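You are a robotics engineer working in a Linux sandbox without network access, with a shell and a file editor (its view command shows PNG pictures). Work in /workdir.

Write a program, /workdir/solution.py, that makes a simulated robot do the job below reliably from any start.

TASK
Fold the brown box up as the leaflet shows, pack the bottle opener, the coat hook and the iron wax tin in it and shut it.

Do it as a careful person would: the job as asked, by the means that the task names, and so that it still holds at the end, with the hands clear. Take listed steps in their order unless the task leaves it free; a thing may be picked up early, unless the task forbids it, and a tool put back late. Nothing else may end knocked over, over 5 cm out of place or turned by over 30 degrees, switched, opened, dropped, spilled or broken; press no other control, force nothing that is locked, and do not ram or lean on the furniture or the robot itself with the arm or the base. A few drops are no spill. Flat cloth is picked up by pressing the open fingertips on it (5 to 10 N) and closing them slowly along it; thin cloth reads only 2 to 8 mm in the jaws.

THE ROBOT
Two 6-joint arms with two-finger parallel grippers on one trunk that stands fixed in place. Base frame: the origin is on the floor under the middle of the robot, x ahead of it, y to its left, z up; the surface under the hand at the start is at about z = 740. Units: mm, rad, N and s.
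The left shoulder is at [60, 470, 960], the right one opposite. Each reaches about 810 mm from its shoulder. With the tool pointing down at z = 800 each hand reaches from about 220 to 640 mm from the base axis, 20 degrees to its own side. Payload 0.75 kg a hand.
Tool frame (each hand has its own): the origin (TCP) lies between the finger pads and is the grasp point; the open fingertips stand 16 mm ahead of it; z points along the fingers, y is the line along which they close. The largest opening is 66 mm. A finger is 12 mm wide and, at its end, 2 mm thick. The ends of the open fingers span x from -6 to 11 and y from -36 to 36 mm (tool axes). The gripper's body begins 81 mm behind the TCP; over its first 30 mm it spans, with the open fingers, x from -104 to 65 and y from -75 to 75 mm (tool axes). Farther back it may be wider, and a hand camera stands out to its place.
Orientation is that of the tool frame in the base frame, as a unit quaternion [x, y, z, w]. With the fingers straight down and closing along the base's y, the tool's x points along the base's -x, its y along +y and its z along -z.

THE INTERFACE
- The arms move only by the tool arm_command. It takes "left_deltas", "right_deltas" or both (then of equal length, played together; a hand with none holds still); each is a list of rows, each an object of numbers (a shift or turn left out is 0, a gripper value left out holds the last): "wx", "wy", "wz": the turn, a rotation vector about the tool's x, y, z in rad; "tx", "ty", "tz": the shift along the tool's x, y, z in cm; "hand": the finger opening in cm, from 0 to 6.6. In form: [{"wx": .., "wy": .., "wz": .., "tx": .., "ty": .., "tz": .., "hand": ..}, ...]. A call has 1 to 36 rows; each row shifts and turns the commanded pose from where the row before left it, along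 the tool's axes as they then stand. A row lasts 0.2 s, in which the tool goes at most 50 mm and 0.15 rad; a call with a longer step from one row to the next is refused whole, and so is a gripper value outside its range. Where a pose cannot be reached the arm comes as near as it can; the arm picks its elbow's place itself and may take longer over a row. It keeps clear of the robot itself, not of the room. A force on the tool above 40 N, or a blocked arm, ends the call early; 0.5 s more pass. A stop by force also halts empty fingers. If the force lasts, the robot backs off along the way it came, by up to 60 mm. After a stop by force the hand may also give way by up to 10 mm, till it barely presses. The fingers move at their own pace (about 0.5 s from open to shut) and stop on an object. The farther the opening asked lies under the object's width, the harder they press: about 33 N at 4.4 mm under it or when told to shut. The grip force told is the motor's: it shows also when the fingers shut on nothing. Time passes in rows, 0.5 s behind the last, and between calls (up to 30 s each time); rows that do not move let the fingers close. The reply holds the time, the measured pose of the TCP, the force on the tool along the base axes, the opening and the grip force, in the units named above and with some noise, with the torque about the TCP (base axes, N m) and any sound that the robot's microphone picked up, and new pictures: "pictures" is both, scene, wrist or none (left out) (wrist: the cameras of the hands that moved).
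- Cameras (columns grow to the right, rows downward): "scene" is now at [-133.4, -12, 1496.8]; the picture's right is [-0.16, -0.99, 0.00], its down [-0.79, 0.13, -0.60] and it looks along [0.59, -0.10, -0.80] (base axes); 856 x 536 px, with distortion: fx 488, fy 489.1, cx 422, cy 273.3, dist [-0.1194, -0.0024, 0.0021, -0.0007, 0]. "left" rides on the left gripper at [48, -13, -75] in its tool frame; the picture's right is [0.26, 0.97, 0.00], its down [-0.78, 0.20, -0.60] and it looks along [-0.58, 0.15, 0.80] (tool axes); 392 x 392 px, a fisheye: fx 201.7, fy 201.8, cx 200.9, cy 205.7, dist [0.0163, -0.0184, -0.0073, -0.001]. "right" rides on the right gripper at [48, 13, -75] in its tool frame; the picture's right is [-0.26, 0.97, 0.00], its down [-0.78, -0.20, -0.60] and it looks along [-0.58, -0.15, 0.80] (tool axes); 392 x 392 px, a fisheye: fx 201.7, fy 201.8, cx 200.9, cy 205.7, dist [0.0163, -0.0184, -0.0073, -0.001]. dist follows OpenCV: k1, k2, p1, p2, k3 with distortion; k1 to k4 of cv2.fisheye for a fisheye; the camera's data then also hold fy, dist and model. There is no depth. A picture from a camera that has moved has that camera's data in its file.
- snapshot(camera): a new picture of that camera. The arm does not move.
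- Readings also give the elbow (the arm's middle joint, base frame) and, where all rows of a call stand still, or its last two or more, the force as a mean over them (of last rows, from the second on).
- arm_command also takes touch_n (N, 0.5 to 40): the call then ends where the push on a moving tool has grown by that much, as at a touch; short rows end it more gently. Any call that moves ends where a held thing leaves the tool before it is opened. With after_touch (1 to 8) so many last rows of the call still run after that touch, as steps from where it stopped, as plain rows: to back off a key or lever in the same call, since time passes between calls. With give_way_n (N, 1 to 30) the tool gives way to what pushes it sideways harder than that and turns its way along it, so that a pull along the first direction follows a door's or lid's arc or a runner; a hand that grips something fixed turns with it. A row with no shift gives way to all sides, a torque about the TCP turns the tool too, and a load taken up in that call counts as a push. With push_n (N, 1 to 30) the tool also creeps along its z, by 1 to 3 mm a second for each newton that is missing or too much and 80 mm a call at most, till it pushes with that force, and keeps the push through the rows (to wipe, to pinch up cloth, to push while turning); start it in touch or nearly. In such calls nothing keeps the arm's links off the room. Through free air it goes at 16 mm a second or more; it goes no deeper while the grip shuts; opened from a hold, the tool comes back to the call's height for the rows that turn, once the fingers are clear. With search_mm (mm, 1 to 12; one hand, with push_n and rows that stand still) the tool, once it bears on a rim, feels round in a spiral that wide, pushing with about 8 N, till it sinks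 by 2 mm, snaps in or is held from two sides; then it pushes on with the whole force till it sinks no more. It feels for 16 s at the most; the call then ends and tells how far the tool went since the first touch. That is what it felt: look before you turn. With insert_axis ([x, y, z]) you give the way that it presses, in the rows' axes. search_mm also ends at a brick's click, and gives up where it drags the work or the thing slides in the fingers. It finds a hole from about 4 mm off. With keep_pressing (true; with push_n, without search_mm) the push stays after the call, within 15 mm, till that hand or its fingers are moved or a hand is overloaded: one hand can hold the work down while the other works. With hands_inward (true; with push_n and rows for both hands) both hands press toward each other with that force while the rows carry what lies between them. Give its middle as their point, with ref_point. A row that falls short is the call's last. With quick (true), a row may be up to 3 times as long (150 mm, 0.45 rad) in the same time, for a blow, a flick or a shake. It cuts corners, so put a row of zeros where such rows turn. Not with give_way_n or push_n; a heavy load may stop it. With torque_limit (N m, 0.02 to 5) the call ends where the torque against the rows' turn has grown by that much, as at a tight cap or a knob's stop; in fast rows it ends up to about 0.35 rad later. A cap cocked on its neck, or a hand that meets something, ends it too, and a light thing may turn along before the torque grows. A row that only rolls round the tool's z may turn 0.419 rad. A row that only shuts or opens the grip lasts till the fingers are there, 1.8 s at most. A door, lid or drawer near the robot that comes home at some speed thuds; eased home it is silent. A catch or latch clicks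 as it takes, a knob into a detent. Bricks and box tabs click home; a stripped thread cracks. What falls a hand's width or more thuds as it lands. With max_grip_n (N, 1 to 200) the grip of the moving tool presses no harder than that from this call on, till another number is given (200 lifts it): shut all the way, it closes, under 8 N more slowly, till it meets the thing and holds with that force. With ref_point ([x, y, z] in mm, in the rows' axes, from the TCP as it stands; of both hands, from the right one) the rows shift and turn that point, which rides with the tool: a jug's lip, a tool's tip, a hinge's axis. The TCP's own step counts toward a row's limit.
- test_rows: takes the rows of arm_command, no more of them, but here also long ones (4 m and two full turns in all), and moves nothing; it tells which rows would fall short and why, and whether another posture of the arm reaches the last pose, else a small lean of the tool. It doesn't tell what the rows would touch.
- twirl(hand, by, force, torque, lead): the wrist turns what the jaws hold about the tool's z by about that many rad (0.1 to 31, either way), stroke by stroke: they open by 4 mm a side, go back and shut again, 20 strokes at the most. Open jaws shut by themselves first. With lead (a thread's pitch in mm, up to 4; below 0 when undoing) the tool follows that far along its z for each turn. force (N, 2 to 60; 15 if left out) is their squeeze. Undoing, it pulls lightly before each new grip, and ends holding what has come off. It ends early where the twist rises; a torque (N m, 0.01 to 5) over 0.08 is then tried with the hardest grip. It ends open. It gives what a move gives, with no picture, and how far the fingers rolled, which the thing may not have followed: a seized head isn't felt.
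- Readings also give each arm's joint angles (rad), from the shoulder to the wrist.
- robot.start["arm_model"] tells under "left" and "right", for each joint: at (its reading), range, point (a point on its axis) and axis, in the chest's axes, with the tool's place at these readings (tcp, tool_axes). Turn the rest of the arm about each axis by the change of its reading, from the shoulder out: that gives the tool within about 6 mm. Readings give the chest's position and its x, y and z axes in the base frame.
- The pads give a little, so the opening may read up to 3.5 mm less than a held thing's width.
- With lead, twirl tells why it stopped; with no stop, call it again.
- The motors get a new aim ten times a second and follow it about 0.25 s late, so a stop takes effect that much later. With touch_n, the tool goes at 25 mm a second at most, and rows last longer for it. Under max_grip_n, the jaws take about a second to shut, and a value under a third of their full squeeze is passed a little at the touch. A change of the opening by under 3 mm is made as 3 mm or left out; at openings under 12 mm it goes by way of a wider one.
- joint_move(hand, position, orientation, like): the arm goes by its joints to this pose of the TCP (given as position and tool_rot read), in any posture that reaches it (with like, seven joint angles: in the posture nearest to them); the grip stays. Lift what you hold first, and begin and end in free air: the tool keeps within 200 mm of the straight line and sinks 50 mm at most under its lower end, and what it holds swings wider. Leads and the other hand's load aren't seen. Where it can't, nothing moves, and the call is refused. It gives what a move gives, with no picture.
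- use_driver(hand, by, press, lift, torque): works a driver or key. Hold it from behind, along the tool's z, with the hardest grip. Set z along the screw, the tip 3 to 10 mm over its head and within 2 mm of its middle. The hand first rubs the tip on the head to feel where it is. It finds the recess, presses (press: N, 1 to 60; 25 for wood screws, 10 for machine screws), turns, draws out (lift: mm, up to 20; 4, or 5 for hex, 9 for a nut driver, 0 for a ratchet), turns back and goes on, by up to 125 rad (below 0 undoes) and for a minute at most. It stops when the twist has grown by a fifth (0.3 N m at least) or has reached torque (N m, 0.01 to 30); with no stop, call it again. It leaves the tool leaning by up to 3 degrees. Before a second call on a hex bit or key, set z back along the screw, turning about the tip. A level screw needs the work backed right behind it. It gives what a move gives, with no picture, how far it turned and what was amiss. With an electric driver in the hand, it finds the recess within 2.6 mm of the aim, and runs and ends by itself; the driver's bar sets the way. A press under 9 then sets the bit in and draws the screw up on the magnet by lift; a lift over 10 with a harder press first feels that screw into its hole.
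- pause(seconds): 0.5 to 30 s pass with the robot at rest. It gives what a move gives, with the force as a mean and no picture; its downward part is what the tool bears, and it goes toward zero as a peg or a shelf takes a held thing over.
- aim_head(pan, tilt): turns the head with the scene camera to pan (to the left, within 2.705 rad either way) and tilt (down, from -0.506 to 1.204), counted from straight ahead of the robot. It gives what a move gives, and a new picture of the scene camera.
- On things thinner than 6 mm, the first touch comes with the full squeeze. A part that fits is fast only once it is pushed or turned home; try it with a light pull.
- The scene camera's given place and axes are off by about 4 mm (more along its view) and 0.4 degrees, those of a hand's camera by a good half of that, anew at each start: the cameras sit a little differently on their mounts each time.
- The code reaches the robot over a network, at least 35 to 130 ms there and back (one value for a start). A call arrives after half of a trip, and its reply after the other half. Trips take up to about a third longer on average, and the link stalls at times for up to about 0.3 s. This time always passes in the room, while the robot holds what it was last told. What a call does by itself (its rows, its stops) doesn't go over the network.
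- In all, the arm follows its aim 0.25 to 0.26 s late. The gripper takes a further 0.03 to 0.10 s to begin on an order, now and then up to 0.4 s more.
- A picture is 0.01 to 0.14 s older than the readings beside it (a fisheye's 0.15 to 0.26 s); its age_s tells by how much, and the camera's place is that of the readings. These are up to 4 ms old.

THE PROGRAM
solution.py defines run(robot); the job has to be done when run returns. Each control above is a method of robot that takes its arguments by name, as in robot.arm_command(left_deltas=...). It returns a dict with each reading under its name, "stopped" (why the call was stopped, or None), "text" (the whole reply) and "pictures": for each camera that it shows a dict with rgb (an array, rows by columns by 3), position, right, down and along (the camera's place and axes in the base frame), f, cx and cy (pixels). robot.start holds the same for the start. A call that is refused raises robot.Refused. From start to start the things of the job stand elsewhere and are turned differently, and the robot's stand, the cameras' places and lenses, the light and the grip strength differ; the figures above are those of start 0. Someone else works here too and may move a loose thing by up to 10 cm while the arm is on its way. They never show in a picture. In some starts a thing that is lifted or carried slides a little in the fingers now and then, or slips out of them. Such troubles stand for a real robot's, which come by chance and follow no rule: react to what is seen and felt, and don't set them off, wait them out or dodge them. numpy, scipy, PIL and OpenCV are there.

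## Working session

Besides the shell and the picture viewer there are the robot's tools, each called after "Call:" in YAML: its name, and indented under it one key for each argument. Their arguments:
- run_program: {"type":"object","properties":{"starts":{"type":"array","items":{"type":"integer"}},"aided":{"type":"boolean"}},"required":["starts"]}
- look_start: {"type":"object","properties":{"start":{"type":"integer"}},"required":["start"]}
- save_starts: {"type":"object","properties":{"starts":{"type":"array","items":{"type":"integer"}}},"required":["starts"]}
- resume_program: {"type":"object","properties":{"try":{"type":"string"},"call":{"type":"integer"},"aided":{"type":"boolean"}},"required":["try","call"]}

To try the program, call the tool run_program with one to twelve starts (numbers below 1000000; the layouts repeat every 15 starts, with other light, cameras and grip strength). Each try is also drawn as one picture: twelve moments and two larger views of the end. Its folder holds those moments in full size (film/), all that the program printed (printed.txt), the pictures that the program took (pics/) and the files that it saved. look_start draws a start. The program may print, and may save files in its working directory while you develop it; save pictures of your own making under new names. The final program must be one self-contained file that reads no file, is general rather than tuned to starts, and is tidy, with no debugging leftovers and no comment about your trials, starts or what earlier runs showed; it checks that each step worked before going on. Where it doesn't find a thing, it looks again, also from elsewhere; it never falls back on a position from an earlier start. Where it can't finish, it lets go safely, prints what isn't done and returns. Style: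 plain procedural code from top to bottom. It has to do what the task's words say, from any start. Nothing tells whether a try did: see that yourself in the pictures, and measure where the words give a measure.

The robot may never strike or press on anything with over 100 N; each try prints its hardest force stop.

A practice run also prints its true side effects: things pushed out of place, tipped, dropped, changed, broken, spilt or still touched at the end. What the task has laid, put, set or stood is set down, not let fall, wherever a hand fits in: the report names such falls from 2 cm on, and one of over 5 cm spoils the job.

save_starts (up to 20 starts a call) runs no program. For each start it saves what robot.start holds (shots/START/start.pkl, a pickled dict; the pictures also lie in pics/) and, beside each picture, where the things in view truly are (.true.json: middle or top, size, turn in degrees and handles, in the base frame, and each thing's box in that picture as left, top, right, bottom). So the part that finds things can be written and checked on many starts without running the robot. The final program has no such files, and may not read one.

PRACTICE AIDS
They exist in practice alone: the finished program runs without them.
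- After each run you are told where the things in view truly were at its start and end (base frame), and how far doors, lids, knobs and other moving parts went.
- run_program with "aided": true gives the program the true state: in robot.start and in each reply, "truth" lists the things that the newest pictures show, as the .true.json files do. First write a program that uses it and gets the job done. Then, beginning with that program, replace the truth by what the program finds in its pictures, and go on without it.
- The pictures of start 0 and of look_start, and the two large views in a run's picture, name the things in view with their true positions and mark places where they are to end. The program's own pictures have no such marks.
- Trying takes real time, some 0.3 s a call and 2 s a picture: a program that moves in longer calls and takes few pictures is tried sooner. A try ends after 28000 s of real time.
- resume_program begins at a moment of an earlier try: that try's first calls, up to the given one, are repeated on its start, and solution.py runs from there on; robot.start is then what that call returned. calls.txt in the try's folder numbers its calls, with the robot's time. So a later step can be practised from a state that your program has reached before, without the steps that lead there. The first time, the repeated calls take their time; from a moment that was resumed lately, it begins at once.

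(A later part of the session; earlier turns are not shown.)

```bash
cd /workdir && sed -n '1060,1075p;1195,1470p' solution.py
```

```text
def steady_tray():
    locate(left, folds=["back"])
    place_box(*LID_PLACE)
    park(left)
    hold_down(right, 0, 18, -90, 36, 18)


def free_tray():
    park(left)
    let_up(right)
    park(right)
    check_lid_up()


def fold_wing(s, furthest, lean, turn, back):

def map_things(view, area, step, on_card):
    """From above: how much each place differs in colour from the table or the card, from 0 to 1, and the places."""
    clear = view.clear & (on_card or silhouette(view) == 0)
    (tone, places), (bright, _), (clear, _) = (from_above(view, image, step, TABLE + 9, area) for image in (view.tone, view.bright, clear))
    clear = clear > 0.9
    if on_card:
        tone = cv2.GaussianBlur(tone * (bright + 10) / np.maximum(bright + 6 - np.percentile(bright[clear], 1), 6), (0, 0), 0.8)
        likeness = (0.72 - tone / np.median(tone[clear])) / 0.25
    else:
        tone += 0.07 * np.clip(2 - 2 * bright / np.percentile(bright[clear], 70), 0, 1)
        likeness = (tone - np.percentile(tone[clear], 30) - 0.035) / 0.05
        # What is far wider than any of the things is something else, such as the leaflet.
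        other = cv2.morphologyEx((likeness > 0.5).astype(np.uint8), cv2.MORPH_CLOSE, np.ones((15, 15)))
        clear &= cv2.dilate(cv2.erode(other, np.ones((51, 51))), np.ones((65, 65))) == 0
    if view.arm:
        likeness = cv2.dilate(likeness, np.ones((3, 3)))
    return np.where(clear, np.clip(likeness, 0, 1), 0.3).astype(np.float32), places


def find_things(view, names, area, on_card=False):
    """Lay the things' shapes on the picture, the best fitting first: for each, how well it fits and its pose."""
    step, size = 1.5, 48
    likeness, places = map_things(view, area, step, on_card)
    likeness = cv2.copyMakeBorder(likeness, size, size, size, size, cv2.BORDER_REPLICATE)

    def match(name, turn):
        shape = thing_shape(name, turn, step, size)
        margin = thing_shape(name, turn, step, size, 24) - thing_shape(name, turn, step, size, 8)
        score = cv2.matchTemplate(likeness, shape / shape.sum() - margin / margin.sum(), cv2.TM_CCORR)
        return score.max(), name, turn, np.unravel_index(score.argmax(), score.shape)

    found = {}
    while len(found) < len(names):
        _, name, turn, _ = max(match(name, turn) for name in names if name not in found for turn in range(0, 360, 8))
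        score, name, turn, (row, column) = max(match(name, near) for near in np.arange(turn - 6, turn + 7, 1.5))
        found[name] = score, vec(*places[row, column][:2], turn)
        likeness[row:row + 2 * size + 1, column:column + 2 * size + 1] *= 1 - thing_shape(name, turn, step, size, 10)
    return found


def off_box(place):
    """How far a place lies outside the box's walls."""
    return np.max(np.abs(about_z(box.pose[2])[:2, :2].T @ (place[:2] - box.pose[:2])) - (HALF_LENGTH, HALF_WIDTH))


def on_thing(name, pose, height=3):
    """The place at which a thing with this pose is gripped."""
    return vec(*pose[:2], TABLE + height + CARD * (off_box(pose) < 0)) + about_z(pose[2]) @ vec(*THINGS[name].grip, 0)


def pose_in_box(name):
    u, v, turn = THINGS[name].place
    return vec(*on_box(u, v, 0)[:2], box.pose[2] + turn)


def can_grip(at, axes):
    """Whether the right hand reaches this place and the air above it, with its body off the robot's stand."""
    body = at + np.array([(-115, 0, -111), (70, 0, -86), (0, 75, -92), (0, -75, -92)]) @ axes.T
    return (np.all((body[:, 0] > 185) | (body[:, 2] > 860)) and
            all(joints_for(right, at + vec(3, 3, height) - axes @ fingertip(0, 0), axes) is not None for height in (0, CARRYING_HEIGHT)))


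def grip_turns(name, pose):
    """The turns of the hand at which it can take the thing, the least first."""
    turns = range(0, 360, 45) if name == "iron wax tin" else (pose[2], pose[2] + 180)
    return sorted(turns, key=lambda turn: abs((turn + 225) % 360 - 180))


def any_grip(name, pose):
    """The hand's axes for taking a thing where it lies, leaning toward the shoulder as little as will do."""
    at = on_thing(name, pose)
    back = (shoulder(right) - at)[:2] / np.linalg.norm((shoulder(right) - at)[:2])
    for lean in range(0, 50, 3):
        for turn in grip_turns(name, pose):
            if can_grip(at, leaning(turn, *(lean * back))):
                return leaning(turn, *(lean * back))
    raise Trouble(f"the {name} lies out of reach")


def way_into_box(name, pose):
    """The hand's axes and place for taking the thing, and for setting it down in the box, or None."""
    goal = pose_in_box(name)
    for lean in range(0, 22, 3):
        for end in (box_axes(-90, 0, -lean), box_axes(90, 0, -lean)):
            for begin_turn in range(0, 360, 30) if name == "iron wax tin" else [pose[2]]:
                way = on_thing(name, pose), about_z(begin_turn - goal[2]) @ end, on_thing(name, goal), end
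                if can_grip(*way[:2]) and can_grip(*way[2:]):
                    return way
    return None


def way_nearer(name, pose, others):
    """The same for setting it down on a free spot of the table that is easy to reach."""
    axes = any_grip(name, pose)
    spots = [vec(x, y, pose[2]) for x in range(330, 550, 30) for y in range(-310, -170, 30)]
    spots = [spot for spot in spots if can_grip(on_thing(name, spot), axes) and way_into_box(name, spot)]
    if not spots:
        raise Trouble(f"there is no spot to which the {name} can be moved")
    spot = max(spots, key=lambda spot: min([150] + [np.linalg.norm(spot[:2] - other[:2]) for other in others])
               - np.linalg.norm(spot[:2] - (400, -240)) / 20)
    return on_thing(name, pose), axes, on_thing(name, spot), axes


def look_inside(name, axes):
    """How well the hand's camera makes the thing out in the box, and its pose there."""
    view = look_from(right, on_thing(name, pose_in_box(name), 83), axes)
    return find_things(view, [name] + [other for other in THINGS if other not in job.unpacked], around(box.pose, 85), True)[name]


def in_place(name, pose):
    """Whether a thing lies at its place in the box, or elsewhere in it and too near a wall to be taken again."""
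    miss = (pose - pose_in_box(name) + 180) % 360 - 180
    at_place = np.linalg.norm(miss[:2]) < 12 and (abs(miss[2]) < 15 or name == "iron wax tin")
    return off_box(pose) < 0 and (at_place or -22 < off_box(on_thing(name, pose)) < -5)


def seek(name, attempt):
    """Find a thing on the table, from the head or else from the hand, and make sure of it from right above.
    Gives its pose and those of the other things."""
    first = attempt // 2
    for lookout in LOOKOUTS[first:] + LOOKOUTS[:first]:
        if lookout:
            view = look_from(right, vec(*lookout[:2], TABLE + 200), leaning(lookout[2]))
        else:
            park(right)
            view = snapshot()
        found = find_things(view, job.unpacked, BESIDE_BOX)
        (score, pose), others = found.pop(name), [other for fits, other in found.values() if fits > 0.55]
        if not lookout:
            from_head = score, pose
        for _ in range(3):
            if score < 0.52:
                break
            way, before = way_into_box(name, pose), pose
            view = look_from(right, on_thing(name, pose, 80), way[1] if way else any_grip(name, pose))
            score, pose = find_things(view, job.unpacked, around(pose, 150))[name]
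            if score > 0.65 and np.linalg.norm(pose[:2] - before[:2]) < 25:
                return pose, others
    # It may lie in the box by now. If not, the head's picture alone has to do.
    for score, pose in (look_inside(name, any_grip(name, pose_in_box(name))), from_head):
        if score > 0.65:
            return pose, others
    # Close by a wall it could not be told from the box, so the box makes way for the next look.
    park(right)
    place_box(*SPARE_PLACE)
    raise Trouble(f"the {name} is not to be seen")


def carry_thing(name, begin, begin_axes, end, end_axes):
    """Take a thing and set it down, or take it back if something is in the way there. Gives whether it got there."""
    width = THINGS[name].width
    gap = min(width + 24, OPEN)

    def holds():
        return max(width - 5, CARD) < read_gap(right) < width + 5

    def take_to(at, axes):
        move(right, dict(at=vec(*read_tip(right, 0)[:2], at[2] + CARRYING_HEIGHT), push=press(0)), pace=30)
        if holds():
            swing(right, at + vec(0, 0, CARRYING_HEIGHT), axes)
        if holds():
            move(right, dict(at=at + vec(0, 0, 50)), pace=25)
            move(right, dict(at=at + vec(0, 0, 8)), pace=10)
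            if read_tip(right, 0)[2] < at[2] + 20:
                move(right, dict(at=at, push=press(3)), pace=3)
        return holds() and read_tip(right, 0)[2] < at[2] + 12

    begin = begin + vec(0, 0, tip_drop(begin_axes) + gap / 2 * abs(begin_axes[2, 1]))
    end = end + vec(0, 0, tip_drop(end_axes) + gap / 2 * abs(end_axes[2, 1]))
    swing(right, begin + vec(0, 0, 70), begin_axes, gap)
    move(right, dict(at=begin + vec(0, 0, 26)), pace=20)
    learn_trim(right)
    move(right, dict(at=begin), pace=7)
    if read_tip(right, 0)[2] < begin[2] + 6:
        move(right, dict(gap=0.0), pace=OPEN, max_grip_n=30)
        wait(1)
        job.carrying = holds()
    done = holds() and take_to(end, end_axes)
    if holds() and not done:
        take_to(begin, begin_axes)
    job.carrying = False
    move(right, dict(gap=min(read_gap(right) + 14, OPEN)), pace=OPEN)
    wait(0.5)
    if read_tip(right, 0)[2] < TABLE + 75:
        rise(right, 75)
    return done


def pack(name):
    """Put a thing into the box, and see that it lies in its place there."""
    pose, regrips = None, 0
    for attempt in range(8):
        park(right)
        locate(folds=["back"])
        if pose is None:
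            pose, others = seek(name, attempt)
            if in_place(name, pose):
                return
        crowded = off_box(pose) > 0 and max(np.abs(on_thing(name, pose)[:2] - PACKING_PLACE) - (HALF_LENGTH, HALF_WIDTH)) < 48
        place_box(*(SPARE_PLACE if crowded else PACKING_PLACE), slack=18)
        park(left)
        way = None if crowded else way_into_box(name, pose)
        set_down, pose = carry_thing(name, *(way or way_nearer(name, pose, others))), None
        if way:
            score, found = look_inside(name, way[3])
            if score > 0.66 and regrips < 2 and not in_place(name, found):
                pose, regrips = found, regrips + 1
            elif set_down or score > 0.66:
                return
    raise Trouble(f"the {name} is not packed")


def pack_things():
    """Pack the things one by one. Then look over the table, and see to whatever still seems to lie there."""
    for checking in (False, True):
        if checking:
            park(right)
            view = locate()[0]
            job.unpacked = [name for name in THINGS if find_things(view, [name], BESIDE_BOX)[name][0] > 0.6]
        while job.unpacked:
            pack(job.unpacked[0])
            job.unpacked.pop(0)


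# ---------------------------------------------------------------- the job

STEPS = [("finding the blank", find_blank),
         ("gauging the left hand", lambda: survey(left)),
         ("gauging the right hand", lambda: survey(right)),
         ("folding the sides", fold_sides),
         ("folding the ears", fold_ears),
         ("raising the front wall", raise_front),
         ("locking the front wall", lock_front),
         ("raising the rear wall", raise_back),
         ("folding the wings", fold_wings),
         ("folding the flap", fold_flap),
         ("packing the things", pack_things),
         ("shutting the lid", shut_lid)]


def try_step(what, step):
    """Do a step, beginning it anew whenever something goes wrong; gives whether it worked."""
    for attempt in range(6):
        try:
            if attempt:
                withdraw()
            step()
            return True
        except (Trouble, job.robot.Refused) as trouble:
            print(f"Trouble in {what}: {trouble}")
    return False


def run(robot):
    job.robot, job.reply = robot, robot.start
    job.clicks, job.carrying, job.unpacked = 0, False, list(THINGS)
    for owner, spread in ((head, HEAD_SPREAD), (left, ERROR_SPREAD), (right, ERROR_SPREAD)):
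        owner.error, owner.cast, owner.gain = np.zeros(len(spread)), 0.0, 1.0
    box.pose, box.folds = np.zeros(3), np.zeros(len(PANELS))
    for number, (what, step) in enumerate(STEPS):
        if not try_step(what, step):
            with suppress(robot.Refused):
                withdraw()
            print("Not done:", ", ".join(what for what, _ in STEPS[number:]))
            return
    print("The box is folded, packed and shut.")
```

```bash
cd /workdir && cp solution.py dev/final_097.py && rm -rf src_097 && cp -r src src_097
```

```text
(no output)
```

Call:
run_program:
  starts: [57,58,59,60,61,62,63,64,65,66,67,68]
  aided: false

```text
start 57: the program ran to its end; ended at 1194 s after 648 calls; force stops 0; side effects: none; picture: runs/097_start57/film.png
truly, at the start (base frame, mm): brown box middle [431.0, 54.0, 741.0], turned 4.0 degrees; bottle opener middle [628.0, -167.0, 748.0], turned 15.0 degrees; brown box inside top [431.0, 56.0, 743.0], turned 4.0 degrees; coat hook middle [582.0, -328.0, 749.0], turned -23.0 degrees; iron wax tin middle [488.0, -208.0, 749.0], turned 119.0 degrees; brown box inner wall middle [443.0, -102.0, 741.0], turned to -0.0 degrees (shut 90.0, open 0.0); brown box left front ear middle [323.0, -57.0, 741.0], turned to -0.0 degrees (shut 90.0, open 0.0); brown box wall top middle [441.0, -75.0, 741.0], turned to -0.0 degrees (shut 90.0, open 0.0); brown box front wall middle [439.0, -47.0, 741.0], turned to -0.0 degrees (shut 90.0, open 0.0); brown box left side middle [315.0, 45.0, 741.0], turned to 0.0 degrees (shut 90.0, open 0.0); brown box left back ear middle [307.0, 146.0, 741.0], turned to 0.0 degrees (shut 90.0, open 0.0); brown box back wall middle [423.0, 155.0, 741.0], turned to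 -0.0 degrees (shut 90.0, open 0.0); brown box left lid wing middle [310.0, 246.0, 741.0], turned to 0.0 degrees (shut 90.0, open 0.0); brown box right front ear middle [554.0, -39.0, 741.0], turned to -0.0 degrees (shut 90.0, open 0.0); brown box lid middle [416.0, 251.0, 741.0], turned to 0.0 degrees (shut 90.0, open 0.0); brown box right side middle [547.0, 63.0, 741.0], turned to 0.0 degrees (shut 90.0, open 0.0)
truly, at the end (base frame, mm): brown box middle [343.0, 41.0, 741.0], turned -1.0 degrees; brown box inside top [343.0, 43.0, 743.0], turned -1.0 degrees; iron wax tin middle [343.0, 24.0, 752.0], turned -150.0 degrees; brown box back wall middle [343.0, 119.0, 766.0], turned to 87.8 degrees (shut 90.0, open 0.0); brown box left back ear middle [279.0, 114.0, 766.0], turned to 91.5 degrees (shut 90.0, open 0.0); brown box right back ear middle [407.0, 113.0, 766.0], turned to 91.5 degrees (shut 90.0, open 0.0); brown box lid middle [343.0, 48.0, 788.0], turned to 94.3 degrees (shut 90.0, open 0.0); brown box wall top middle [342.0, -32.0, 791.0], turned to 81.6 degrees (shut 90.0, open 0.0); brown box left lid wing middle [256.0, 46.0, 769.0], turned to 90.6 degrees (shut 90.0, open 0.0); brown box front wall middle [342.0, -36.0, 766.0], turned to 89.5 degrees (shut 90.0, open 0.0); brown box left side middle [251.0, 42.0, 766.0], turned to 89.7 degrees (shut 90.0, open 0.0); brown box right lid wing middle [429.0, 45.0, 769.0], turned to 90.6 degrees (shut 90.0, open 0.0); brown box inner wall middle [342.0, -29.0, 767.0], turned to 97.5 degrees (shut 90.0, open 0.0); scrap tray middle [477.0, -730.0, 752.0], turned -90.0 degrees; brown box right side middle [434.0, 40.0, 766.0], turned to 89.7 degrees (shut 90.0, open 0.0)
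truly, parts that move: brown box inner wall turns from 90 (shut) to 0 (open) degrees: -0 at the start, -1.4 to 110.2 on the way, 97.5 at the end; brown box left front ear turns from 90 (shut) to 0 (open) degrees: -0 at the start, -27.9 to 147.5 on the way, 89.6 at the end; brown box wall top turns from 90 (shut) to 0 (open) degrees: -0 at the start, -0.2 to 98.3 on the way, 81.6 at the end; brown box front wall turns from 90 (shut) to 0 (open) degrees: -0 at the start, -2.8 to 90.6 on the way, 89.5 at the end; brown box left side turns from 90 (shut) to 0 (open) degrees: 0 at the start, 0 to 146.6 on the way, 89.7 at the end; brown box left back ear turns from 90 (shut) to 0 (open) degrees: 0 at the start, -27.9 to 158.1 on the way, 91.5 at the end; brown box back wall turns from 90 (shut) to 0 (open) degrees: -0 at the start, -1 to 90.6 on the way, 87.8 at the end; brown box left lid wing turns from 90 (shut) to 0 (open) degrees: 0 at the start, 0 to 153 on the way, 90.6 at the end
The box is folded, packed and shut.

start 58: the program ran to its end; ended at 1193 s after 658 calls; force stops 0; side effects: none; picture: runs/097_start58/film.png
truly, at the start (base frame, mm): brown box middle [413.0, 79.0, 741.0], turned 10.0 degrees; bottle opener middle [403.0, -243.0, 748.0], turned 6.0 degrees; brown box inside top [413.0, 81.0, 743.0], turned 10.0 degrees; coat hook middle [646.0, -157.0, 749.0], turned 73.0 degrees; iron wax tin middle [570.0, -294.0, 749.0], turned -35.0 degrees; brown box inner wall middle [441.0, -75.0, 741.0], turned to -0.0 degrees (shut 90.0, open 0.0); brown box left front ear middle [317.0, -42.0, 741.0], turned to -0.0 degrees (shut 90.0, open 0.0); brown box wall top middle [436.0, -48.0, 741.0], turned to -0.0 degrees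 (shut 90.0, open 0.0); brown box front wall middle [431.0, -20.0, 741.0], turned to -0.0 degrees (shut 90.0, open 0.0); brown box left side middle [299.0, 59.0, 741.0], turned to 0.0 degrees (shut 90.0, open 0.0); brown box left back ear middle [281.0, 158.0, 741.0], turned to 0.0 degrees (shut 90.0, open 0.0); brown box right front ear middle [546.0, -1.0, 741.0], turned to -0.0 degrees (shut 90.0, open 0.0); brown box back wall middle [395.0, 179.0, 741.0], turned to -0.0 degrees (shut 90.0, open 0.0); brown box left lid wing middle [274.0, 258.0, 741.0], turned to 0.0 degrees (shut 90.0, open 0.0); brown box lid middle [378.0, 273.0, 741.0], turned to 0.0 degrees (shut 90.0, open 0.0); brown box right side middle [528.0, 100.0, 741.0], turned to 0.0 degrees (shut 90.0, open 0.0)
truly, at the end (base frame, mm): brown box middle [343.0, 34.0, 741.0], turned -1.0 degrees; bottle opener middle [296.0, 37.0, 751.0], turned 89.0 degrees; brown box inside top [343.0, 36.0, 743.0], turned -1.0 degrees; brown box back wall middle [344.0, 112.0, 766.0], turned to 87.5 degrees (shut 90.0, open 0.0); brown box left back ear middle [280.0, 108.0, 766.0], turned to 89.5 degrees (shut 90.0, open 0.0); brown box right back ear middle [408.0, 106.0, 766.0], turned to 89.8 degrees (shut 90.0, open 0.0); brown box lid middle [343.0, 41.0, 789.0], turned to 94.0 degrees (shut 90.0, open 0.0); brown box wall top middle [342.0, -40.0, 791.0], turned to 81.4 degrees (shut 90.0, open 0.0); brown box front wall middle [342.0, -43.0, 766.0], turned to 89.5 degrees (shut 90.0, open 0.0); brown box left lid wing middle [256.0, 40.0, 770.0], turned to 90.4 degrees (shut 90.0, open 0.0); brown box inner wall middle [342.0, -36.0, 767.0], turned to 97.7 degrees (shut 90.0, open 0.0); scrap tray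 middle [477.0, -730.0, 752.0], turned -90.0 degrees; brown box lid flap middle [342.0, -31.0, 767.0], turned to 85.8 degrees (shut 90.0, open 0.0); brown box right lid wing middle [430.0, 37.0, 770.0], turned to 90.6 degrees (shut 90.0, open 0.0); brown box left side middle [251.0, 35.0, 766.0], turned to 89.5 degrees (shut 90.0, open 0.0); brown box right side middle [434.0, 32.0, 766.0], turned to 89.6 degrees (shut 90.0, open 0.0)
truly, parts that move: brown box inner wall turns from 90 (shut) to 0 (open) degrees: -0 at the start, -0.9 to 110.8 on the way, 97.7 at the end; brown box left front ear turns from 90 (shut) to 0 (open) degrees: -0 at the start, -24.9 to 148 on the way, 89.6 at the end; brown box wall top turns from 90 (shut) to 0 (open) degrees: -0 at the start, -0.2 to 98.4 on the way, 81.4 at the end; brown box front wall turns from 90 (shut) to 0 (open) degrees: -0 at the start, -3.4 to 90.6 on the way, 89.5 at the end; brown box left side turns from 90 (shut) to 0 (open) degrees: 0 at the start, 0 to 146.8 on the way, 89.5 at the end; brown box left back ear turns from 90 (shut) to 0 (open) degrees: 0 at the start, -25.2 to 158.3 on the way, 89.5 at the end; brown box right front ear turns from 90 (shut) to 0 (open) degrees: -0 at the start, -27.9 to 148.6 on the way, 89.6 at the end; brown box back wall turns from 90 (shut) to 0 (open) degrees: -0 at the start, -0.4 to 90.6 on the way, 87.5 at the end
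The box is folded, packed and shut.

start 59: the program ran to its end; ended at 1160 s after 598 calls; force stops 0; side effects: none; picture: runs/097_start59/film.png
truly, at the start (base frame, mm): brown box middle [431.0, 166.0, 741.0], turned 5.0 degrees; bottle opener middle [318.0, -108.0, 748.0], turned -123.0 degrees; brown box inside top [431.0, 168.0, 743.0], turned 5.0 degrees; coat hook middle [366.0, -299.0, 749.0], turned 46.0 degrees; iron wax tin middle [504.0, -215.0, 749.0], turned 140.0 degrees; brown box left front ear middle [323.0, 55.0, 741.0], turned to -0.0 degrees (shut 90.0, open 0.0); brown box left side middle [315.0, 157.0, 741.0], turned to 0.0 degrees (shut 90.0, open 0.0); brown box front wall middle [439.0, 65.0, 741.0], turned to -0.0 degrees (shut 90.0, open 0.0); brown box inner wall middle [443.0, 10.0, 741.0], turned to 0.0 degrees (shut 90.0, open 0.0); brown box left back ear middle [307.0, 257.0, 741.0], turned to 0.0 degrees (shut 90.0, open 0.0); brown box wall top middle [441.0, 37.0, 741.0], turned to -0.0 degrees (shut 90.0, open 0.0); brown box back wall middle [423.0, 267.0, 741.0], turned to -0.0 degrees (shut 90.0, open 0.0); brown box left lid wing middle [309.0, 357.0, 741.0], turned to 0.0 degrees (shut 90.0, open 0.0); brown box right front ear middle [555.0, 73.0, 741.0], turned to -0.0 degrees (shut 90.0, open 0.0); brown box right side middle [546.0, 175.0, 741.0], turned to 0.0 degrees (shut 90.0, open 0.0); brown box lid middle [415.0, 363.0, 741.0], turned to 0.0 degrees (shut 90.0, open 0.0)
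truly, at the end (base frame, mm): brown box middle [341.0, 33.0, 741.0], turned -1.0 degrees; bottle opener middle [293.0, 35.0, 751.0], turned 90.0 degrees; brown box inside top [341.0, 35.0, 743.0], turned -1.0 degrees; coat hook middle [367.0, 36.0, 752.0], turned -90.0 degrees; iron wax tin middle [340.0, 15.0, 752.0], turned -130.0 degrees; brown box back wall middle [342.0, 111.0, 766.0], turned to 87.7 degrees (shut 90.0, open 0.0); brown box left back ear middle [277.0, 106.0, 766.0], turned to 91.3 degrees (shut 90.0, open 0.0); brown box right back ear middle [406.0, 105.0, 766.0], turned to 91.3 degrees (shut 90.0, open 0.0); scrap tray middle [427.0, -680.0, 752.0], turned -90.0 degrees; brown box lid middle [341.0, 40.0, 789.0], turned to 93.5 degrees (shut 90.0, open 0.0); brown box wall top middle [340.0, -41.0, 791.0], turned to 82.6 degrees (shut 90.0, open 0.0); brown box front wall middle [340.0, -44.0, 766.0], turned to 89.5 degrees (shut 90.0, open 0.0); brown box left lid wing middle [254.0, 38.0, 770.0], turned to 91.0 degrees (shut 90.0, open 0.0); brown box inner wall middle [340.0, -37.0, 767.0], turned to 96.5 degrees (shut 90.0, open 0.0); brown box right lid wing middle [428.0, 36.0, 770.0], turned to 91.0 degrees (shut 90.0, open 0.0); brown box lid flap middle [340.0, -32.0, 767.0], turned to 86.3 degrees (shut 90.0, open 0.0)
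truly, parts that move: brown box left front ear turns from 90 (shut) to 0 (open) degrees: -0 at the start, -25.4 to 147.4 on the way, 89.6 at the end; brown box left side turns from 90 (shut) to 0 (open) degrees: 0 at the start, 0 to 146.7 on the way, 89.6 at the end; brown box front wall turns from 90 (shut) to 0 (open) degrees: -0 at the start, -1 to 90.6 on the way, 89.5 at the end; brown box inner wall turns from 90 (shut) to 0 (open) degrees: 0 at the start, -1 to 110 on the way, 96.5 at the end; brown box left back ear turns from 90 (shut) to 0 (open) degrees: 0 at the start, -25.8 to 158.3 on the way, 91.3 at the end; brown box wall top turns from 90 (shut) to 0 (open) degrees: -0 at the start, -0.2 to 98.4 on the way, 82.6 at the end; brown box back wall turns from 90 (shut) to 0 (open) degrees: -0 at the start, -1 to 90.6 on the way, 87.7 at the end; brown box left lid wing turns from 90 (shut) to 0 (open) degrees: 0 at the start, 0 to 153.9 on the way, 91 at the end
The box is folded, packed and shut.

start 60: the program ran to its end; ended at 1213 s after 658 calls; force stops 0; side effects: none; picture: runs/097_start60/film.png
truly, at the start (base frame, mm): brown box middle [433.0, 9.0, 741.0], turned -1.0 degrees; bottle opener middle [263.0, -197.0, 748.0], turned 95.0 degrees; brown box inside top [433.0, 11.0, 743.0], turned -1.0 degrees; coat hook middle [492.0, -203.0, 749.0], turned 150.0 degrees; iron wax tin middle [345.0, -226.0, 749.0], turned 75.0 degrees; brown box left side middle [317.0, 11.0, 741.0], turned to 0.0 degrees (shut 90.0, open 0.0); brown box left back ear middle [318.0, 111.0, 741.0], turned to 0.0 degrees (shut 90.0, open 0.0); brown box back wall middle [434.0, 111.0, 741.0], turned to -0.0 degrees (shut 90.0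, open 0.0); brown box left front ear middle [316.0, -92.0, 741.0], turned to -0.0 degrees (shut 90.0, open 0.0); brown box front wall middle [432.0, -92.0, 741.0], turned to -0.0 degrees (shut 90.0, open 0.0); brown box left lid wing middle [329.0, 211.0, 741.0], turned to 0.0 degrees (shut 90.0, open 0.0); brown box lid middle [435.0, 207.0, 741.0], turned to 0.0 degrees (shut 90.0, open 0.0); brown box wall top middle [431.0, -120.0, 741.0], turned to -0.0 degrees (shut 90.0, open 0.0); brown box right side middle [549.0, 8.0, 741.0], turned to 0.0 degrees (shut 90.0, open 0.0); brown box inner wall middle [431.0, -147.0, 741.0], turned to -0.0 degrees (shut 90.0, open 0.0); brown box right back ear middle [550.0, 109.0, 741.0], turned to 0.0 degrees (shut 90.0, open 0.0)
truly, at the end (base frame, mm): brown box middle [341.0, 34.0, 741.0], turned -1.0 degrees; bottle opener middle [293.0, 39.0, 751.0], turned 89.0 degrees; brown box inside top [341.0, 36.0, 743.0], turned -1.0 degrees; coat hook middle [369.0, 36.0, 752.0], turned -91.0 degrees; iron wax tin middle [339.0, 15.0, 752.0], turned 166.0 degrees; brown box back wall middle [343.0, 112.0, 766.0], turned to 87.6 degrees (shut 90.0, open 0.0); brown box left back ear middle [279.0, 108.0, 766.0], turned to 90.6 degrees (shut 90.0, open 0.0); brown box right back ear middle [407.0, 106.0, 766.0], turned to 90.6 degrees (shut 90.0, open 0.0); brown box lid middle [342.0, 41.0, 789.0], turned to 93.7 degrees (shut 90.0, open 0.0); scrap tray middle [377.0, -730.0, 752.0], turned -90.0 degrees; brown box wall top middle [340.0, -39.0, 791.0], turned to 82.7 degrees (shut 90.0, open 0.0); brown box left lid wing middle [255.0, 40.0, 770.0], turned to 90.5 degrees (shut 90.0, open 0.0); brown box front wall middle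 [340.0, -43.0, 766.0], turned to 89.5 degrees (shut 90.0, open 0.0); brown box left side middle [250.0, 36.0, 766.0], turned to 89.6 degrees (shut 90.0, open 0.0); brown box right lid wing middle [428.0, 37.0, 770.0], turned to 90.4 degrees (shut 90.0, open 0.0); brown box inner wall middle [340.0, -35.0, 767.0], turned to 96.4 degrees (shut 90.0, open 0.0)
truly, parts that move: brown box left side turns from 90 (shut) to 0 (open) degrees: 0 at the start, 0 to 146 on the way, 89.6 at the end; brown box left back ear turns from 90 (shut) to 0 (open) degrees: 0 at the start, -22.9 to 158.3 on the way, 90.6 at the end; brown box back wall turns from 90 (shut) to 0 (open) degrees: -0 at the start, -0.6 to 90.6 on the way, 87.6 at the end; brown box left front ear turns from 90 (shut) to 0 (open) degrees: -0 at the start, -22.5 to 147.4 on the way, 89.6 at the end; brown box front wall turns from 90 (shut) to 0 (open) degrees: -0 at the start, -1.5 to 90.5 on the way, 89.5 at the end; brown box left lid wing turns from 90 (shut) to 0 (open) degrees: 0 at the start, 0 to 152.8 on the way, 90.5 at the end; brown box lid turns from 90 (shut) to 0 (open) degrees: 0 at the start, -1.8 to 93.7 on the way, 93.7 at the end; brown box wall top turns from 90 (shut) to 0 (open) degrees: -0 at the start, -0.2 to 98.3 on the way, 82.7 at the end
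The box is folded, packed and shut.

start 61: the program ran to its end; ended at 1262 s after 679 calls; force stops 0; side effects: none; picture: runs/097_start61/film.png
truly, at the start (base frame, mm): brown box middle [424.0, 103.0, 741.0], turned 31.0 degrees; bottle opener middle [426.0, -146.0, 748.0], turned -125.0 degrees; brown box inside top [423.0, 105.0, 743.0], turned 31.0 degrees; coat hook middle [578.0, -239.0, 749.0], turned -35.0 degrees; iron wax tin middle [378.0, -281.0, 749.0], turned 72.0 degrees; brown box left front ear middle [377.0, -44.0, 741.0], turned to -0.0 degrees (shut 90.0, open 0.0); brown box inner wall middle [504.0, -31.0, 741.0], turned to -0.0 degrees (shut 90.0, open 0.0); brown box wall top middle [490.0, -8.0, 741.0], turned to -0.0 degrees (shut 90.0, open 0.0); brown box left side middle [324.0, 44.0, 741.0], turned to 0.0 degrees (shut 90.0, open 0.0); brown box left back ear middle [273.0, 130.0, 741.0], turned to 0.0 degrees (shut 90.0, open 0.0); brown box front wall middle [476.0, 16.0, 741.0], turned to -0.0 degrees (shut 90.0, open 0.0); brown box back wall middle [372.0, 190.0, 741.0], turned to -0.0 degrees (shut 90.0, open 0.0); brown box left lid wing middle [230.0, 221.0, 741.0], turned to 0.0 degrees (shut 90.0, open 0.0); brown box lid middle [323.0, 273.0, 741.0], turned to -0.0 degrees (shut 90.0, open 0.0); brown box right front ear middle [576.0, 75.0, 741.0], turned to -0.0 degrees (shut 90.0, open 0.0); brown box right side middle [524.0, 163.0, 741.0], turned to 0.0 degrees (shut 90.0, open 0.0)
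truly, at the end (base frame, mm): brown box middle [344.0, 32.0, 741.0], turned -1.0 degrees; bottle opener middle [293.0, 33.0, 751.0], turned 89.0 degrees; brown box inside top [344.0, 34.0, 743.0], turned -1.0 degrees; coat hook middle [369.0, 38.0, 752.0], turned -90.0 degrees; iron wax tin middle [343.0, 14.0, 752.0], turned 166.0 degrees; brown box back wall middle [345.0, 110.0, 766.0], turned to 87.8 degrees (shut 90.0, open 0.0); brown box left back ear middle [280.0, 105.0, 766.0], turned to 91.5 degrees (shut 90.0, open 0.0); brown box right back ear middle [409.0, 104.0, 766.0], turned to 91.7 degrees (shut 90.0, open 0.0); scrap tray middle [477.0, -680.0, 752.0], turned -90.0 degrees; brown box lid middle [344.0, 39.0, 787.0], turned to 94.6 degrees (shut 90.0, open 0.0); brown box wall top middle [343.0, -42.0, 791.0], turned to 82.1 degrees (shut 90.0, open 0.0); brown box front wall middle [343.0, -45.0, 766.0], turned to 89.5 degrees (shut 90.0, open 0.0); brown box left lid wing middle [257.0, 37.0, 769.0], turned to 90.5 degrees (shut 90.0, open 0.0); brown box inner wall middle [343.0, -38.0, 767.0], turned to 97.0 degrees (shut 90.0, open 0.0); brown box right lid wing middle [431.0, 36.0, 769.0], turned to 90.3 degrees (shut 90.0, open 0.0); brown box left side middle [252.0, 33.0, 766.0], turned to 89.7 degrees (shut 90.0, open 0.0)
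truly, parts that move: brown box left front ear turns from 90 (shut) to 0 (open) degrees: -0 at the start, -27.9 to 147.3 on the way, 89.6 at the end; brown box inner wall turns from 90 (shut) to 0 (open) degrees: -0 at the start, -1.2 to 110.2 on the way, 97 at the end; brown box wall top turns from 90 (shut) to 0 (open) degrees: -0 at the start, -0.1 to 98 on the way, 82.1 at the end; brown box left side turns from 90 (shut) to 0 (open) degrees: 0 at the start, 0 to 146.6 on the way, 89.7 at the end; brown box left back ear turns from 90 (shut) to 0 (open) degrees: 0 at the start, -27.9 to 158.5 on the way, 91.5 at the end; brown box front wall turns from 90 (shut) to 0 (open) degrees: -0 at the start, -1.9 to 90.5 on the way, 89.5 at the end; brown box back wall turns from 90 (shut) to 0 (open) degrees: -0 at the start, -1.5 to 90.6 on the way, 87.8 at the end; brown box left lid wing turns from 90 (shut) to 0 (open) degrees: 0 at the start, 0 to 152.9 on the way, 90.5 at the end
The box is folded, packed and shut.

start 62: the program ran to its end; ended at 1280 s after 697 calls; force stops 0; side effects: none; picture: runs/097_start62/film.png
truly, at the start (base frame, mm): brown box middle [448.0, 73.0, 741.0], turned -21.0 degrees; bottle opener middle [345.0, -273.0, 748.0], turned -87.0 degrees; brown box inside top [448.0, 75.0, 743.0], turned -21.0 degrees; coat hook middle [529.0, -336.0, 749.0], turned 5.0 degrees; iron wax tin middle [459.0, -231.0, 749.0], turned 28.0 degrees; brown box left front ear middle [303.0, 18.0, 741.0], turned to -0.0 degrees (shut 90.0, open 0.0); brown box left side middle [339.0, 114.0, 741.0], turned to 0.0 degrees (shut 90.0, open 0.0); brown box front wall middle [412.0, -22.0, 741.0], turned to -0.0 degrees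 (shut 90.0, open 0.0); brown box wall top middle [402.0, -48.0, 741.0], turned to -0.0 degrees (shut 90.0, open 0.0); brown box inner wall middle [392.0, -73.0, 741.0], turned to 0.0 degrees (shut 90.0, open 0.0); brown box left back ear middle [375.0, 208.0, 741.0], turned to 0.0 degrees (shut 90.0, open 0.0); brown box back wall middle [483.0, 168.0, 741.0], turned to -0.0 degrees (shut 90.0, open 0.0); brown box right front ear middle [520.0, -64.0, 741.0], turned to -0.0 degrees (shut 90.0, open 0.0); brown box right side middle [556.0, 32.0, 741.0], turned to 0.0 degrees (shut 90.0, open 0.0); brown box right back ear middle [592.0, 126.0, 741.0], turned to 0.0 degrees (shut 90.0, open 0.0); brown box left lid wing middle [420.0, 298.0, 741.0], turned to 0.0 degrees (shut 90.0, open 0.0)
truly, at the end (base frame, mm): brown box middle [345.0, 35.0, 741.0], turned -1.0 degrees; bottle opener middle [297.0, 39.0, 751.0], turned 90.0 degrees; brown box inside top [345.0, 37.0, 743.0], turned -1.0 degrees; brown box back wall middle [345.0, 112.0, 766.0], turned to 87.6 degrees (shut 90.0, open 0.0); brown box left back ear middle [281.0, 109.0, 766.0], turned to 89.8 degrees (shut 90.0, open 0.0); brown box right back ear middle [409.0, 107.0, 766.0], turned to 89.8 degrees (shut 90.0, open 0.0); brown box lid middle [345.0, 42.0, 787.0], turned to 95.0 degrees (shut 90.0, open 0.0); brown box wall top middle [344.0, -39.0, 791.0], turned to 81.5 degrees (shut 90.0, open 0.0); brown box left lid wing middle [258.0, 41.0, 768.0], turned to 89.8 degrees (shut 90.0, open 0.0); brown box front wall middle [344.0, -42.0, 766.0], turned to 89.5 degrees (shut 90.0, open 0.0); brown box right lid wing middle [431.0, 39.0, 768.0], turned to 90.5 degrees (shut 90.0, open 0.0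); brown box inner wall middle [344.0, -35.0, 767.0], turned to 97.6 degrees (shut 90.0, open 0.0); brown box left side middle [253.0, 36.0, 766.0], turned to 89.7 degrees (shut 90.0, open 0.0); brown box right side middle [436.0, 34.0, 766.0], turned to 89.7 degrees (shut 90.0, open 0.0); brown box lid flap middle [344.0, -30.0, 764.0], turned to 84.6 degrees (shut 90.0, open 0.0)
truly, parts that move: brown box left front ear turns from 90 (shut) to 0 (open) degrees: -0 at the start, -17.5 to 147.6 on the way, 89.6 at the end; brown box left side turns from 90 (shut) to 0 (open) degrees: 0 at the start, 0 to 144 on the way, 89.7 at the end; brown box front wall turns from 90 (shut) to 0 (open) degrees: -0 at the start, -1.6 to 90.6 on the way, 89.5 at the end; brown box wall top turns from 90 (shut) to 0 (open) degrees: -0 at the start, -0.2 to 98.6 on the way, 81.5 at the end; brown box inner wall turns from 90 (shut) to 0 (open) degrees: 0 at the start, -1.4 to 108.2 on the way, 97.6 at the end; brown box left back ear turns from 90 (shut) to 0 (open) degrees: 0 at the start, -17.8 to 158.7 on the way, 89.8 at the end; brown box back wall turns from 90 (shut) to 0 (open) degrees: -0 at the start, -1 to 90.6 on the way, 87.6 at the end; brown box right front ear turns from 90 (shut) to 0 (open) degrees: -0 at the start, -25.6 to 147.7 on the way, 89.6 at the end
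The box is folded, packed and shut.

start 63: the program ran to its end; ended at 1198 s after 629 calls; force stops 0; side effects: none; picture: runs/097_start63/film.png
truly, at the start (base frame, mm): brown box middle [419.0, 82.0, 741.0], turned -2.0 degrees; bottle opener middle [387.0, -159.0, 748.0], turned -87.0 degrees; brown box inside top [419.0, 84.0, 743.0], turned -2.0 degrees; coat hook middle [484.0, -299.0, 749.0], turned -64.0 degrees; iron wax tin middle [283.0, -265.0, 749.0], turned 41.0 degrees; brown box left side middle [303.0, 87.0, 741.0], turned to 0.0 degrees (shut 90.0, open 0.0); brown box left front ear middle [299.0, -15.0, 741.0], turned to -0.0 degrees (shut 90.0, open 0.0); brown box front wall middle [415.0, -19.0, 741.0], turned to -0.0 degrees (shut 90.0, open 0.0); brown box wall top middle [414.0, -47.0, 741.0], turned to -0.0 degrees (shut 90.0, open 0.0); brown box inner wall middle [413.0, -74.0, 741.0], turned to -0.0 degrees (shut 90.0, open 0.0); brown box left back ear middle [308.0, 188.0, 741.0], turned to 0.0 degrees (shut 90.0, open 0.0); brown box back wall middle [424.0, 183.0, 741.0], turned to -0.0 degrees (shut 90.0, open 0.0); brown box right side middle [535.0, 77.0, 741.0], turned to 0.0 degrees (shut 90.0, open 0.0); brown box right front ear middle [531.0, -25.0, 741.0], turned to -0.0 degrees (shut 90.0, open 0.0); brown box right back ear middle [540.0, 178.0, 741.0], turned to 0.0 degrees (shut 90.0, open 0.0); brown box left lid wing middle [322.0, 287.0, 741.0], turned to 0.0 degrees (shut 90.0, open 0.0)
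truly, at the end (base frame, mm): brown box middle [340.0, 36.0, 741.0], turned -1.0 degrees; brown box inside top [340.0, 37.0, 743.0], turned -1.0 degrees; iron wax tin middle [337.0, 16.0, 752.0], turned 101.0 degrees; brown box back wall middle [341.0, 113.0, 766.0], turned to 87.7 degrees (shut 90.0, open 0.0); brown box left back ear middle [277.0, 109.0, 766.0], turned to 91.4 degrees (shut 90.0, open 0.0); brown box right back ear middle [405.0, 107.0, 766.0], turned to 91.4 degrees (shut 90.0, open 0.0); scrap tray middle [427.0, -680.0, 752.0], turned -90.0 degrees; brown box lid middle [340.0, 43.0, 789.0], turned to 93.2 degrees (shut 90.0, open 0.0); brown box wall top middle [339.0, -38.0, 791.0], turned to 79.8 degrees (shut 90.0, open 0.0); brown box left lid wing middle [253.0, 41.0, 771.0], turned to 90.1 degrees (shut 90.0, open 0.0); brown box front wall middle [339.0, -41.0, 766.0], turned to 89.5 degrees (shut 90.0, open 0.0); brown box right lid wing middle [427.0, 38.0, 771.0], turned to 90.2 degrees (shut 90.0, open 0.0); brown box left side middle [248.0, 37.0, 766.0], turned to 89.6 degrees (shut 90.0, open 0.0); brown box inner wall middle [339.0, -34.0, 768.0], turned to 99.2 degrees (shut 90.0, open 0.0); brown box lid flap middle [339.0, -30.0, 768.0], turned to 86.6 degrees (shut 90.0, open 0.0); brown box right side middle [432.0, 34.0, 766.0], turned to 89.6 degrees (shut 90.0, open 0.0)
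truly, parts that move: brown box left side turns from 90 (shut) to 0 (open) degrees: 0 at the start, 0 to 146.7 on the way, 89.6 at the end; brown box left front ear turns from 90 (shut) to 0 (open) degrees: -0 at the start, -27.9 to 147.3 on the way, 89.6 at the end; brown box front wall turns from 90 (shut) to 0 (open) degrees: -0 at the start, -1.4 to 90.6 on the way, 89.5 at the end; brown box wall top turns from 90 (shut) to 0 (open) degrees: -0 at the start, -0.1 to 98.4 on the way, 79.8 at the end; brown box inner wall turns from 90 (shut) to 0 (open) degrees: -0 at the start, -0.8 to 109.3 on the way, 99.2 at the end; brown box left back ear turns from 90 (shut) to 0 (open) degrees: 0 at the start, -27.9 to 158.6 on the way, 91.4 at the end; brown box back wall turns from 90 (shut) to 0 (open) degrees: -0 at the start, -0.7 to 90.6 on the way, 87.7 at the end; brown box right side turns from 90 (shut) to 0 (open) degrees: 0 at the start, 0 to 145.2 on the way, 89.6 at the end
The box is folded, packed and shut.

start 64: the program ran to its end; ended at 1186 s after 641 calls; force stops 0; side effects: none; picture: runs/097_start64/film.png
truly, at the start (base frame, mm): brown box middle [441.0, 74.0, 741.0], turned 15.0 degrees; bottle opener middle [479.0, -175.0, 748.0], turned 7.0 degrees; brown box inside top [441.0, 76.0, 743.0], turned 15.0 degrees; coat hook middle [613.0, -243.0, 749.0], turned 113.0 degrees; iron wax tin middle [413.0, -295.0, 749.0], turned 102.0 degrees; brown box left side middle [329.0, 44.0, 741.0], turned to 0.0 degrees (shut 90.0, open 0.0); brown box left back ear middle [303.0, 142.0, 741.0], turned to 0.0 degrees (shut 90.0, open 0.0); brown box left front ear middle [356.0, -55.0, 741.0], turned to -0.0 degrees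 (shut 90.0, open 0.0); brown box left lid wing middle [288.0, 241.0, 741.0], turned to 0.0 degrees (shut 90.0, open 0.0); brown box back wall middle [415.0, 172.0, 741.0], turned to -0.0 degrees (shut 90.0, open 0.0); brown box inner wall middle [482.0, -77.0, 741.0], turned to -0.0 degrees (shut 90.0, open 0.0); brown box wall top middle [475.0, -51.0, 741.0], turned to -0.0 degrees (shut 90.0, open 0.0); brown box lid middle [391.0, 265.0, 741.0], turned to 0.0 degrees (shut 90.0, open 0.0); brown box front wall middle [467.0, -24.0, 741.0], turned to -0.0 degrees (shut 90.0, open 0.0); brown box right side middle [554.0, 104.0, 741.0], turned to 0.0 degrees (shut 90.0, open 0.0); brown box right back ear middle [528.0, 201.0, 741.0], turned to 0.0 degrees (shut 90.0, open 0.0)
truly, at the end (base frame, mm): brown box middle [341.0, 40.0, 741.0], turned 0.0 degrees; bottle opener middle [292.0, 45.0, 751.0], turned 90.0 degrees; brown box inside top [341.0, 42.0, 743.0], turned 0.0 degrees; brown box back wall middle [342.0, 117.0, 766.0], turned to 88.5 degrees (shut 90.0, open 0.0); brown box left back ear middle [278.0, 114.0, 766.0], turned to 89.5 degrees (shut 90.0, open 0.0); brown box right back ear middle [406.0, 113.0, 766.0], turned to 90.6 degrees (shut 90.0, open 0.0); brown box lid middle [341.0, 47.0, 787.0], turned to 94.1 degrees (shut 90.0, open 0.0); brown box wall top middle [341.0, -33.0, 791.0], turned to 82.7 degrees (shut 90.0, open 0.0); brown box front wall middle [341.0, -37.0, 766.0], turned to 89.5 degrees (shut 90.0, open 0.0); brown box left lid wing middle [254.0, 45.0, 768.0], turned to 90.9 degrees (shut 90.0, open 0.0); brown box inner wall middle [341.0, -30.0, 767.0], turned to 96.4 degrees (shut 90.0, open 0.0); brown box left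 side middle [250.0, 41.0, 766.0], turned to 89.6 degrees (shut 90.0, open 0.0); brown box right lid wing middle [428.0, 44.0, 768.0], turned to 90.5 degrees (shut 90.0, open 0.0); scrap tray middle [477.0, -730.0, 752.0], turned -90.0 degrees; brown box right side middle [433.0, 40.0, 766.0], turned to 89.7 degrees (shut 90.0, open 0.0)
truly, parts that move: brown box left side turns from 90 (shut) to 0 (open) degrees: 0 at the start, 0 to 147.1 on the way, 89.6 at the end; brown box left back ear turns from 90 (shut) to 0 (open) degrees: 0 at the start, -26.2 to 157.8 on the way, 89.5 at the end; brown box left front ear turns from 90 (shut) to 0 (open) degrees: -0 at the start, -25.7 to 147.6 on the way, 89.6 at the end; brown box left lid wing turns from 90 (shut) to 0 (open) degrees: 0 at the start, 0 to 153.7 on the way, 90.9 at the end; brown box back wall turns from 90 (shut) to 0 (open) degrees: -0 at the start, -0.7 to 90.6 on the way, 88.5 at the end; brown box inner wall turns from 90 (shut) to 0 (open) degrees: -0 at the start, -0.8 to 107.5 on the way, 96.4 at the end; brown box wall top turns from 90 (shut) to 0 (open) degrees: -0 at the start, -0.2 to 98.3 on the way, 82.7 at the end; brown box lid turns from 90 (shut) to 0 (open) degrees: 0 at the start, -0.5 to 94.1 on the way, 94.1 at the end
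The box is folded, packed and shut.

start 65: the program ran to its end; ended at 1271 s after 688 calls; force stops 0; side effects: none; picture: runs/097_start65/film.png
truly, at the start (base frame, mm): brown box middle [367.0, 11.0, 741.0], turned -18.0 degrees; bottle opener middle [563.0, -195.0, 748.0], turned -20.0 degrees; brown box inside top [367.0, 13.0, 743.0], turned -18.0 degrees; coat hook middle [404.0, -214.0, 749.0], turned 166.0 degrees; iron wax tin middle [265.0, -255.0, 749.0], turned 66.0 degrees; brown box back wall middle [399.0, 107.0, 741.0], turned to -0.0 degrees (shut 90.0, open 0.0); brown box left back ear middle [288.0, 143.0, 741.0], turned to 0.0 degrees (shut 90.0, open 0.0); brown box left side middle [256.0, 48.0, 741.0], turned to 0.0 degrees (shut 90.0, open 0.0); brown box lid middle [429.0, 198.0, 741.0], turned to 0.0 degrees (shut 90.0, open 0.0); brown box left lid wing middle [330.0, 235.0, 741.0], turned to 0.0 degrees (shut 90.0, open 0.0); brown box right back ear middle [508.0, 70.0, 741.0], turned to 0.0 degrees (shut 90.0, open 0.0); brown box front wall middle [334.0, -85.0, 741.0], turned to -0.0 degrees (shut 90.0, open 0.0); brown box right side middle [477.0, -26.0, 741.0], turned to 0.0 degrees (shut 90.0, open 0.0); brown box left front ear middle [224.0, -49.0, 741.0], turned to -0.0 degrees (shut 90.0, open 0.0); brown box wall top middle [326.0, -111.0, 741.0], turned to -0.0 degrees (shut 90.0, open 0.0); brown box inner wall middle [317.0, -137.0, 741.0], turned to -0.0 degrees (shut 90.0, open 0.0)
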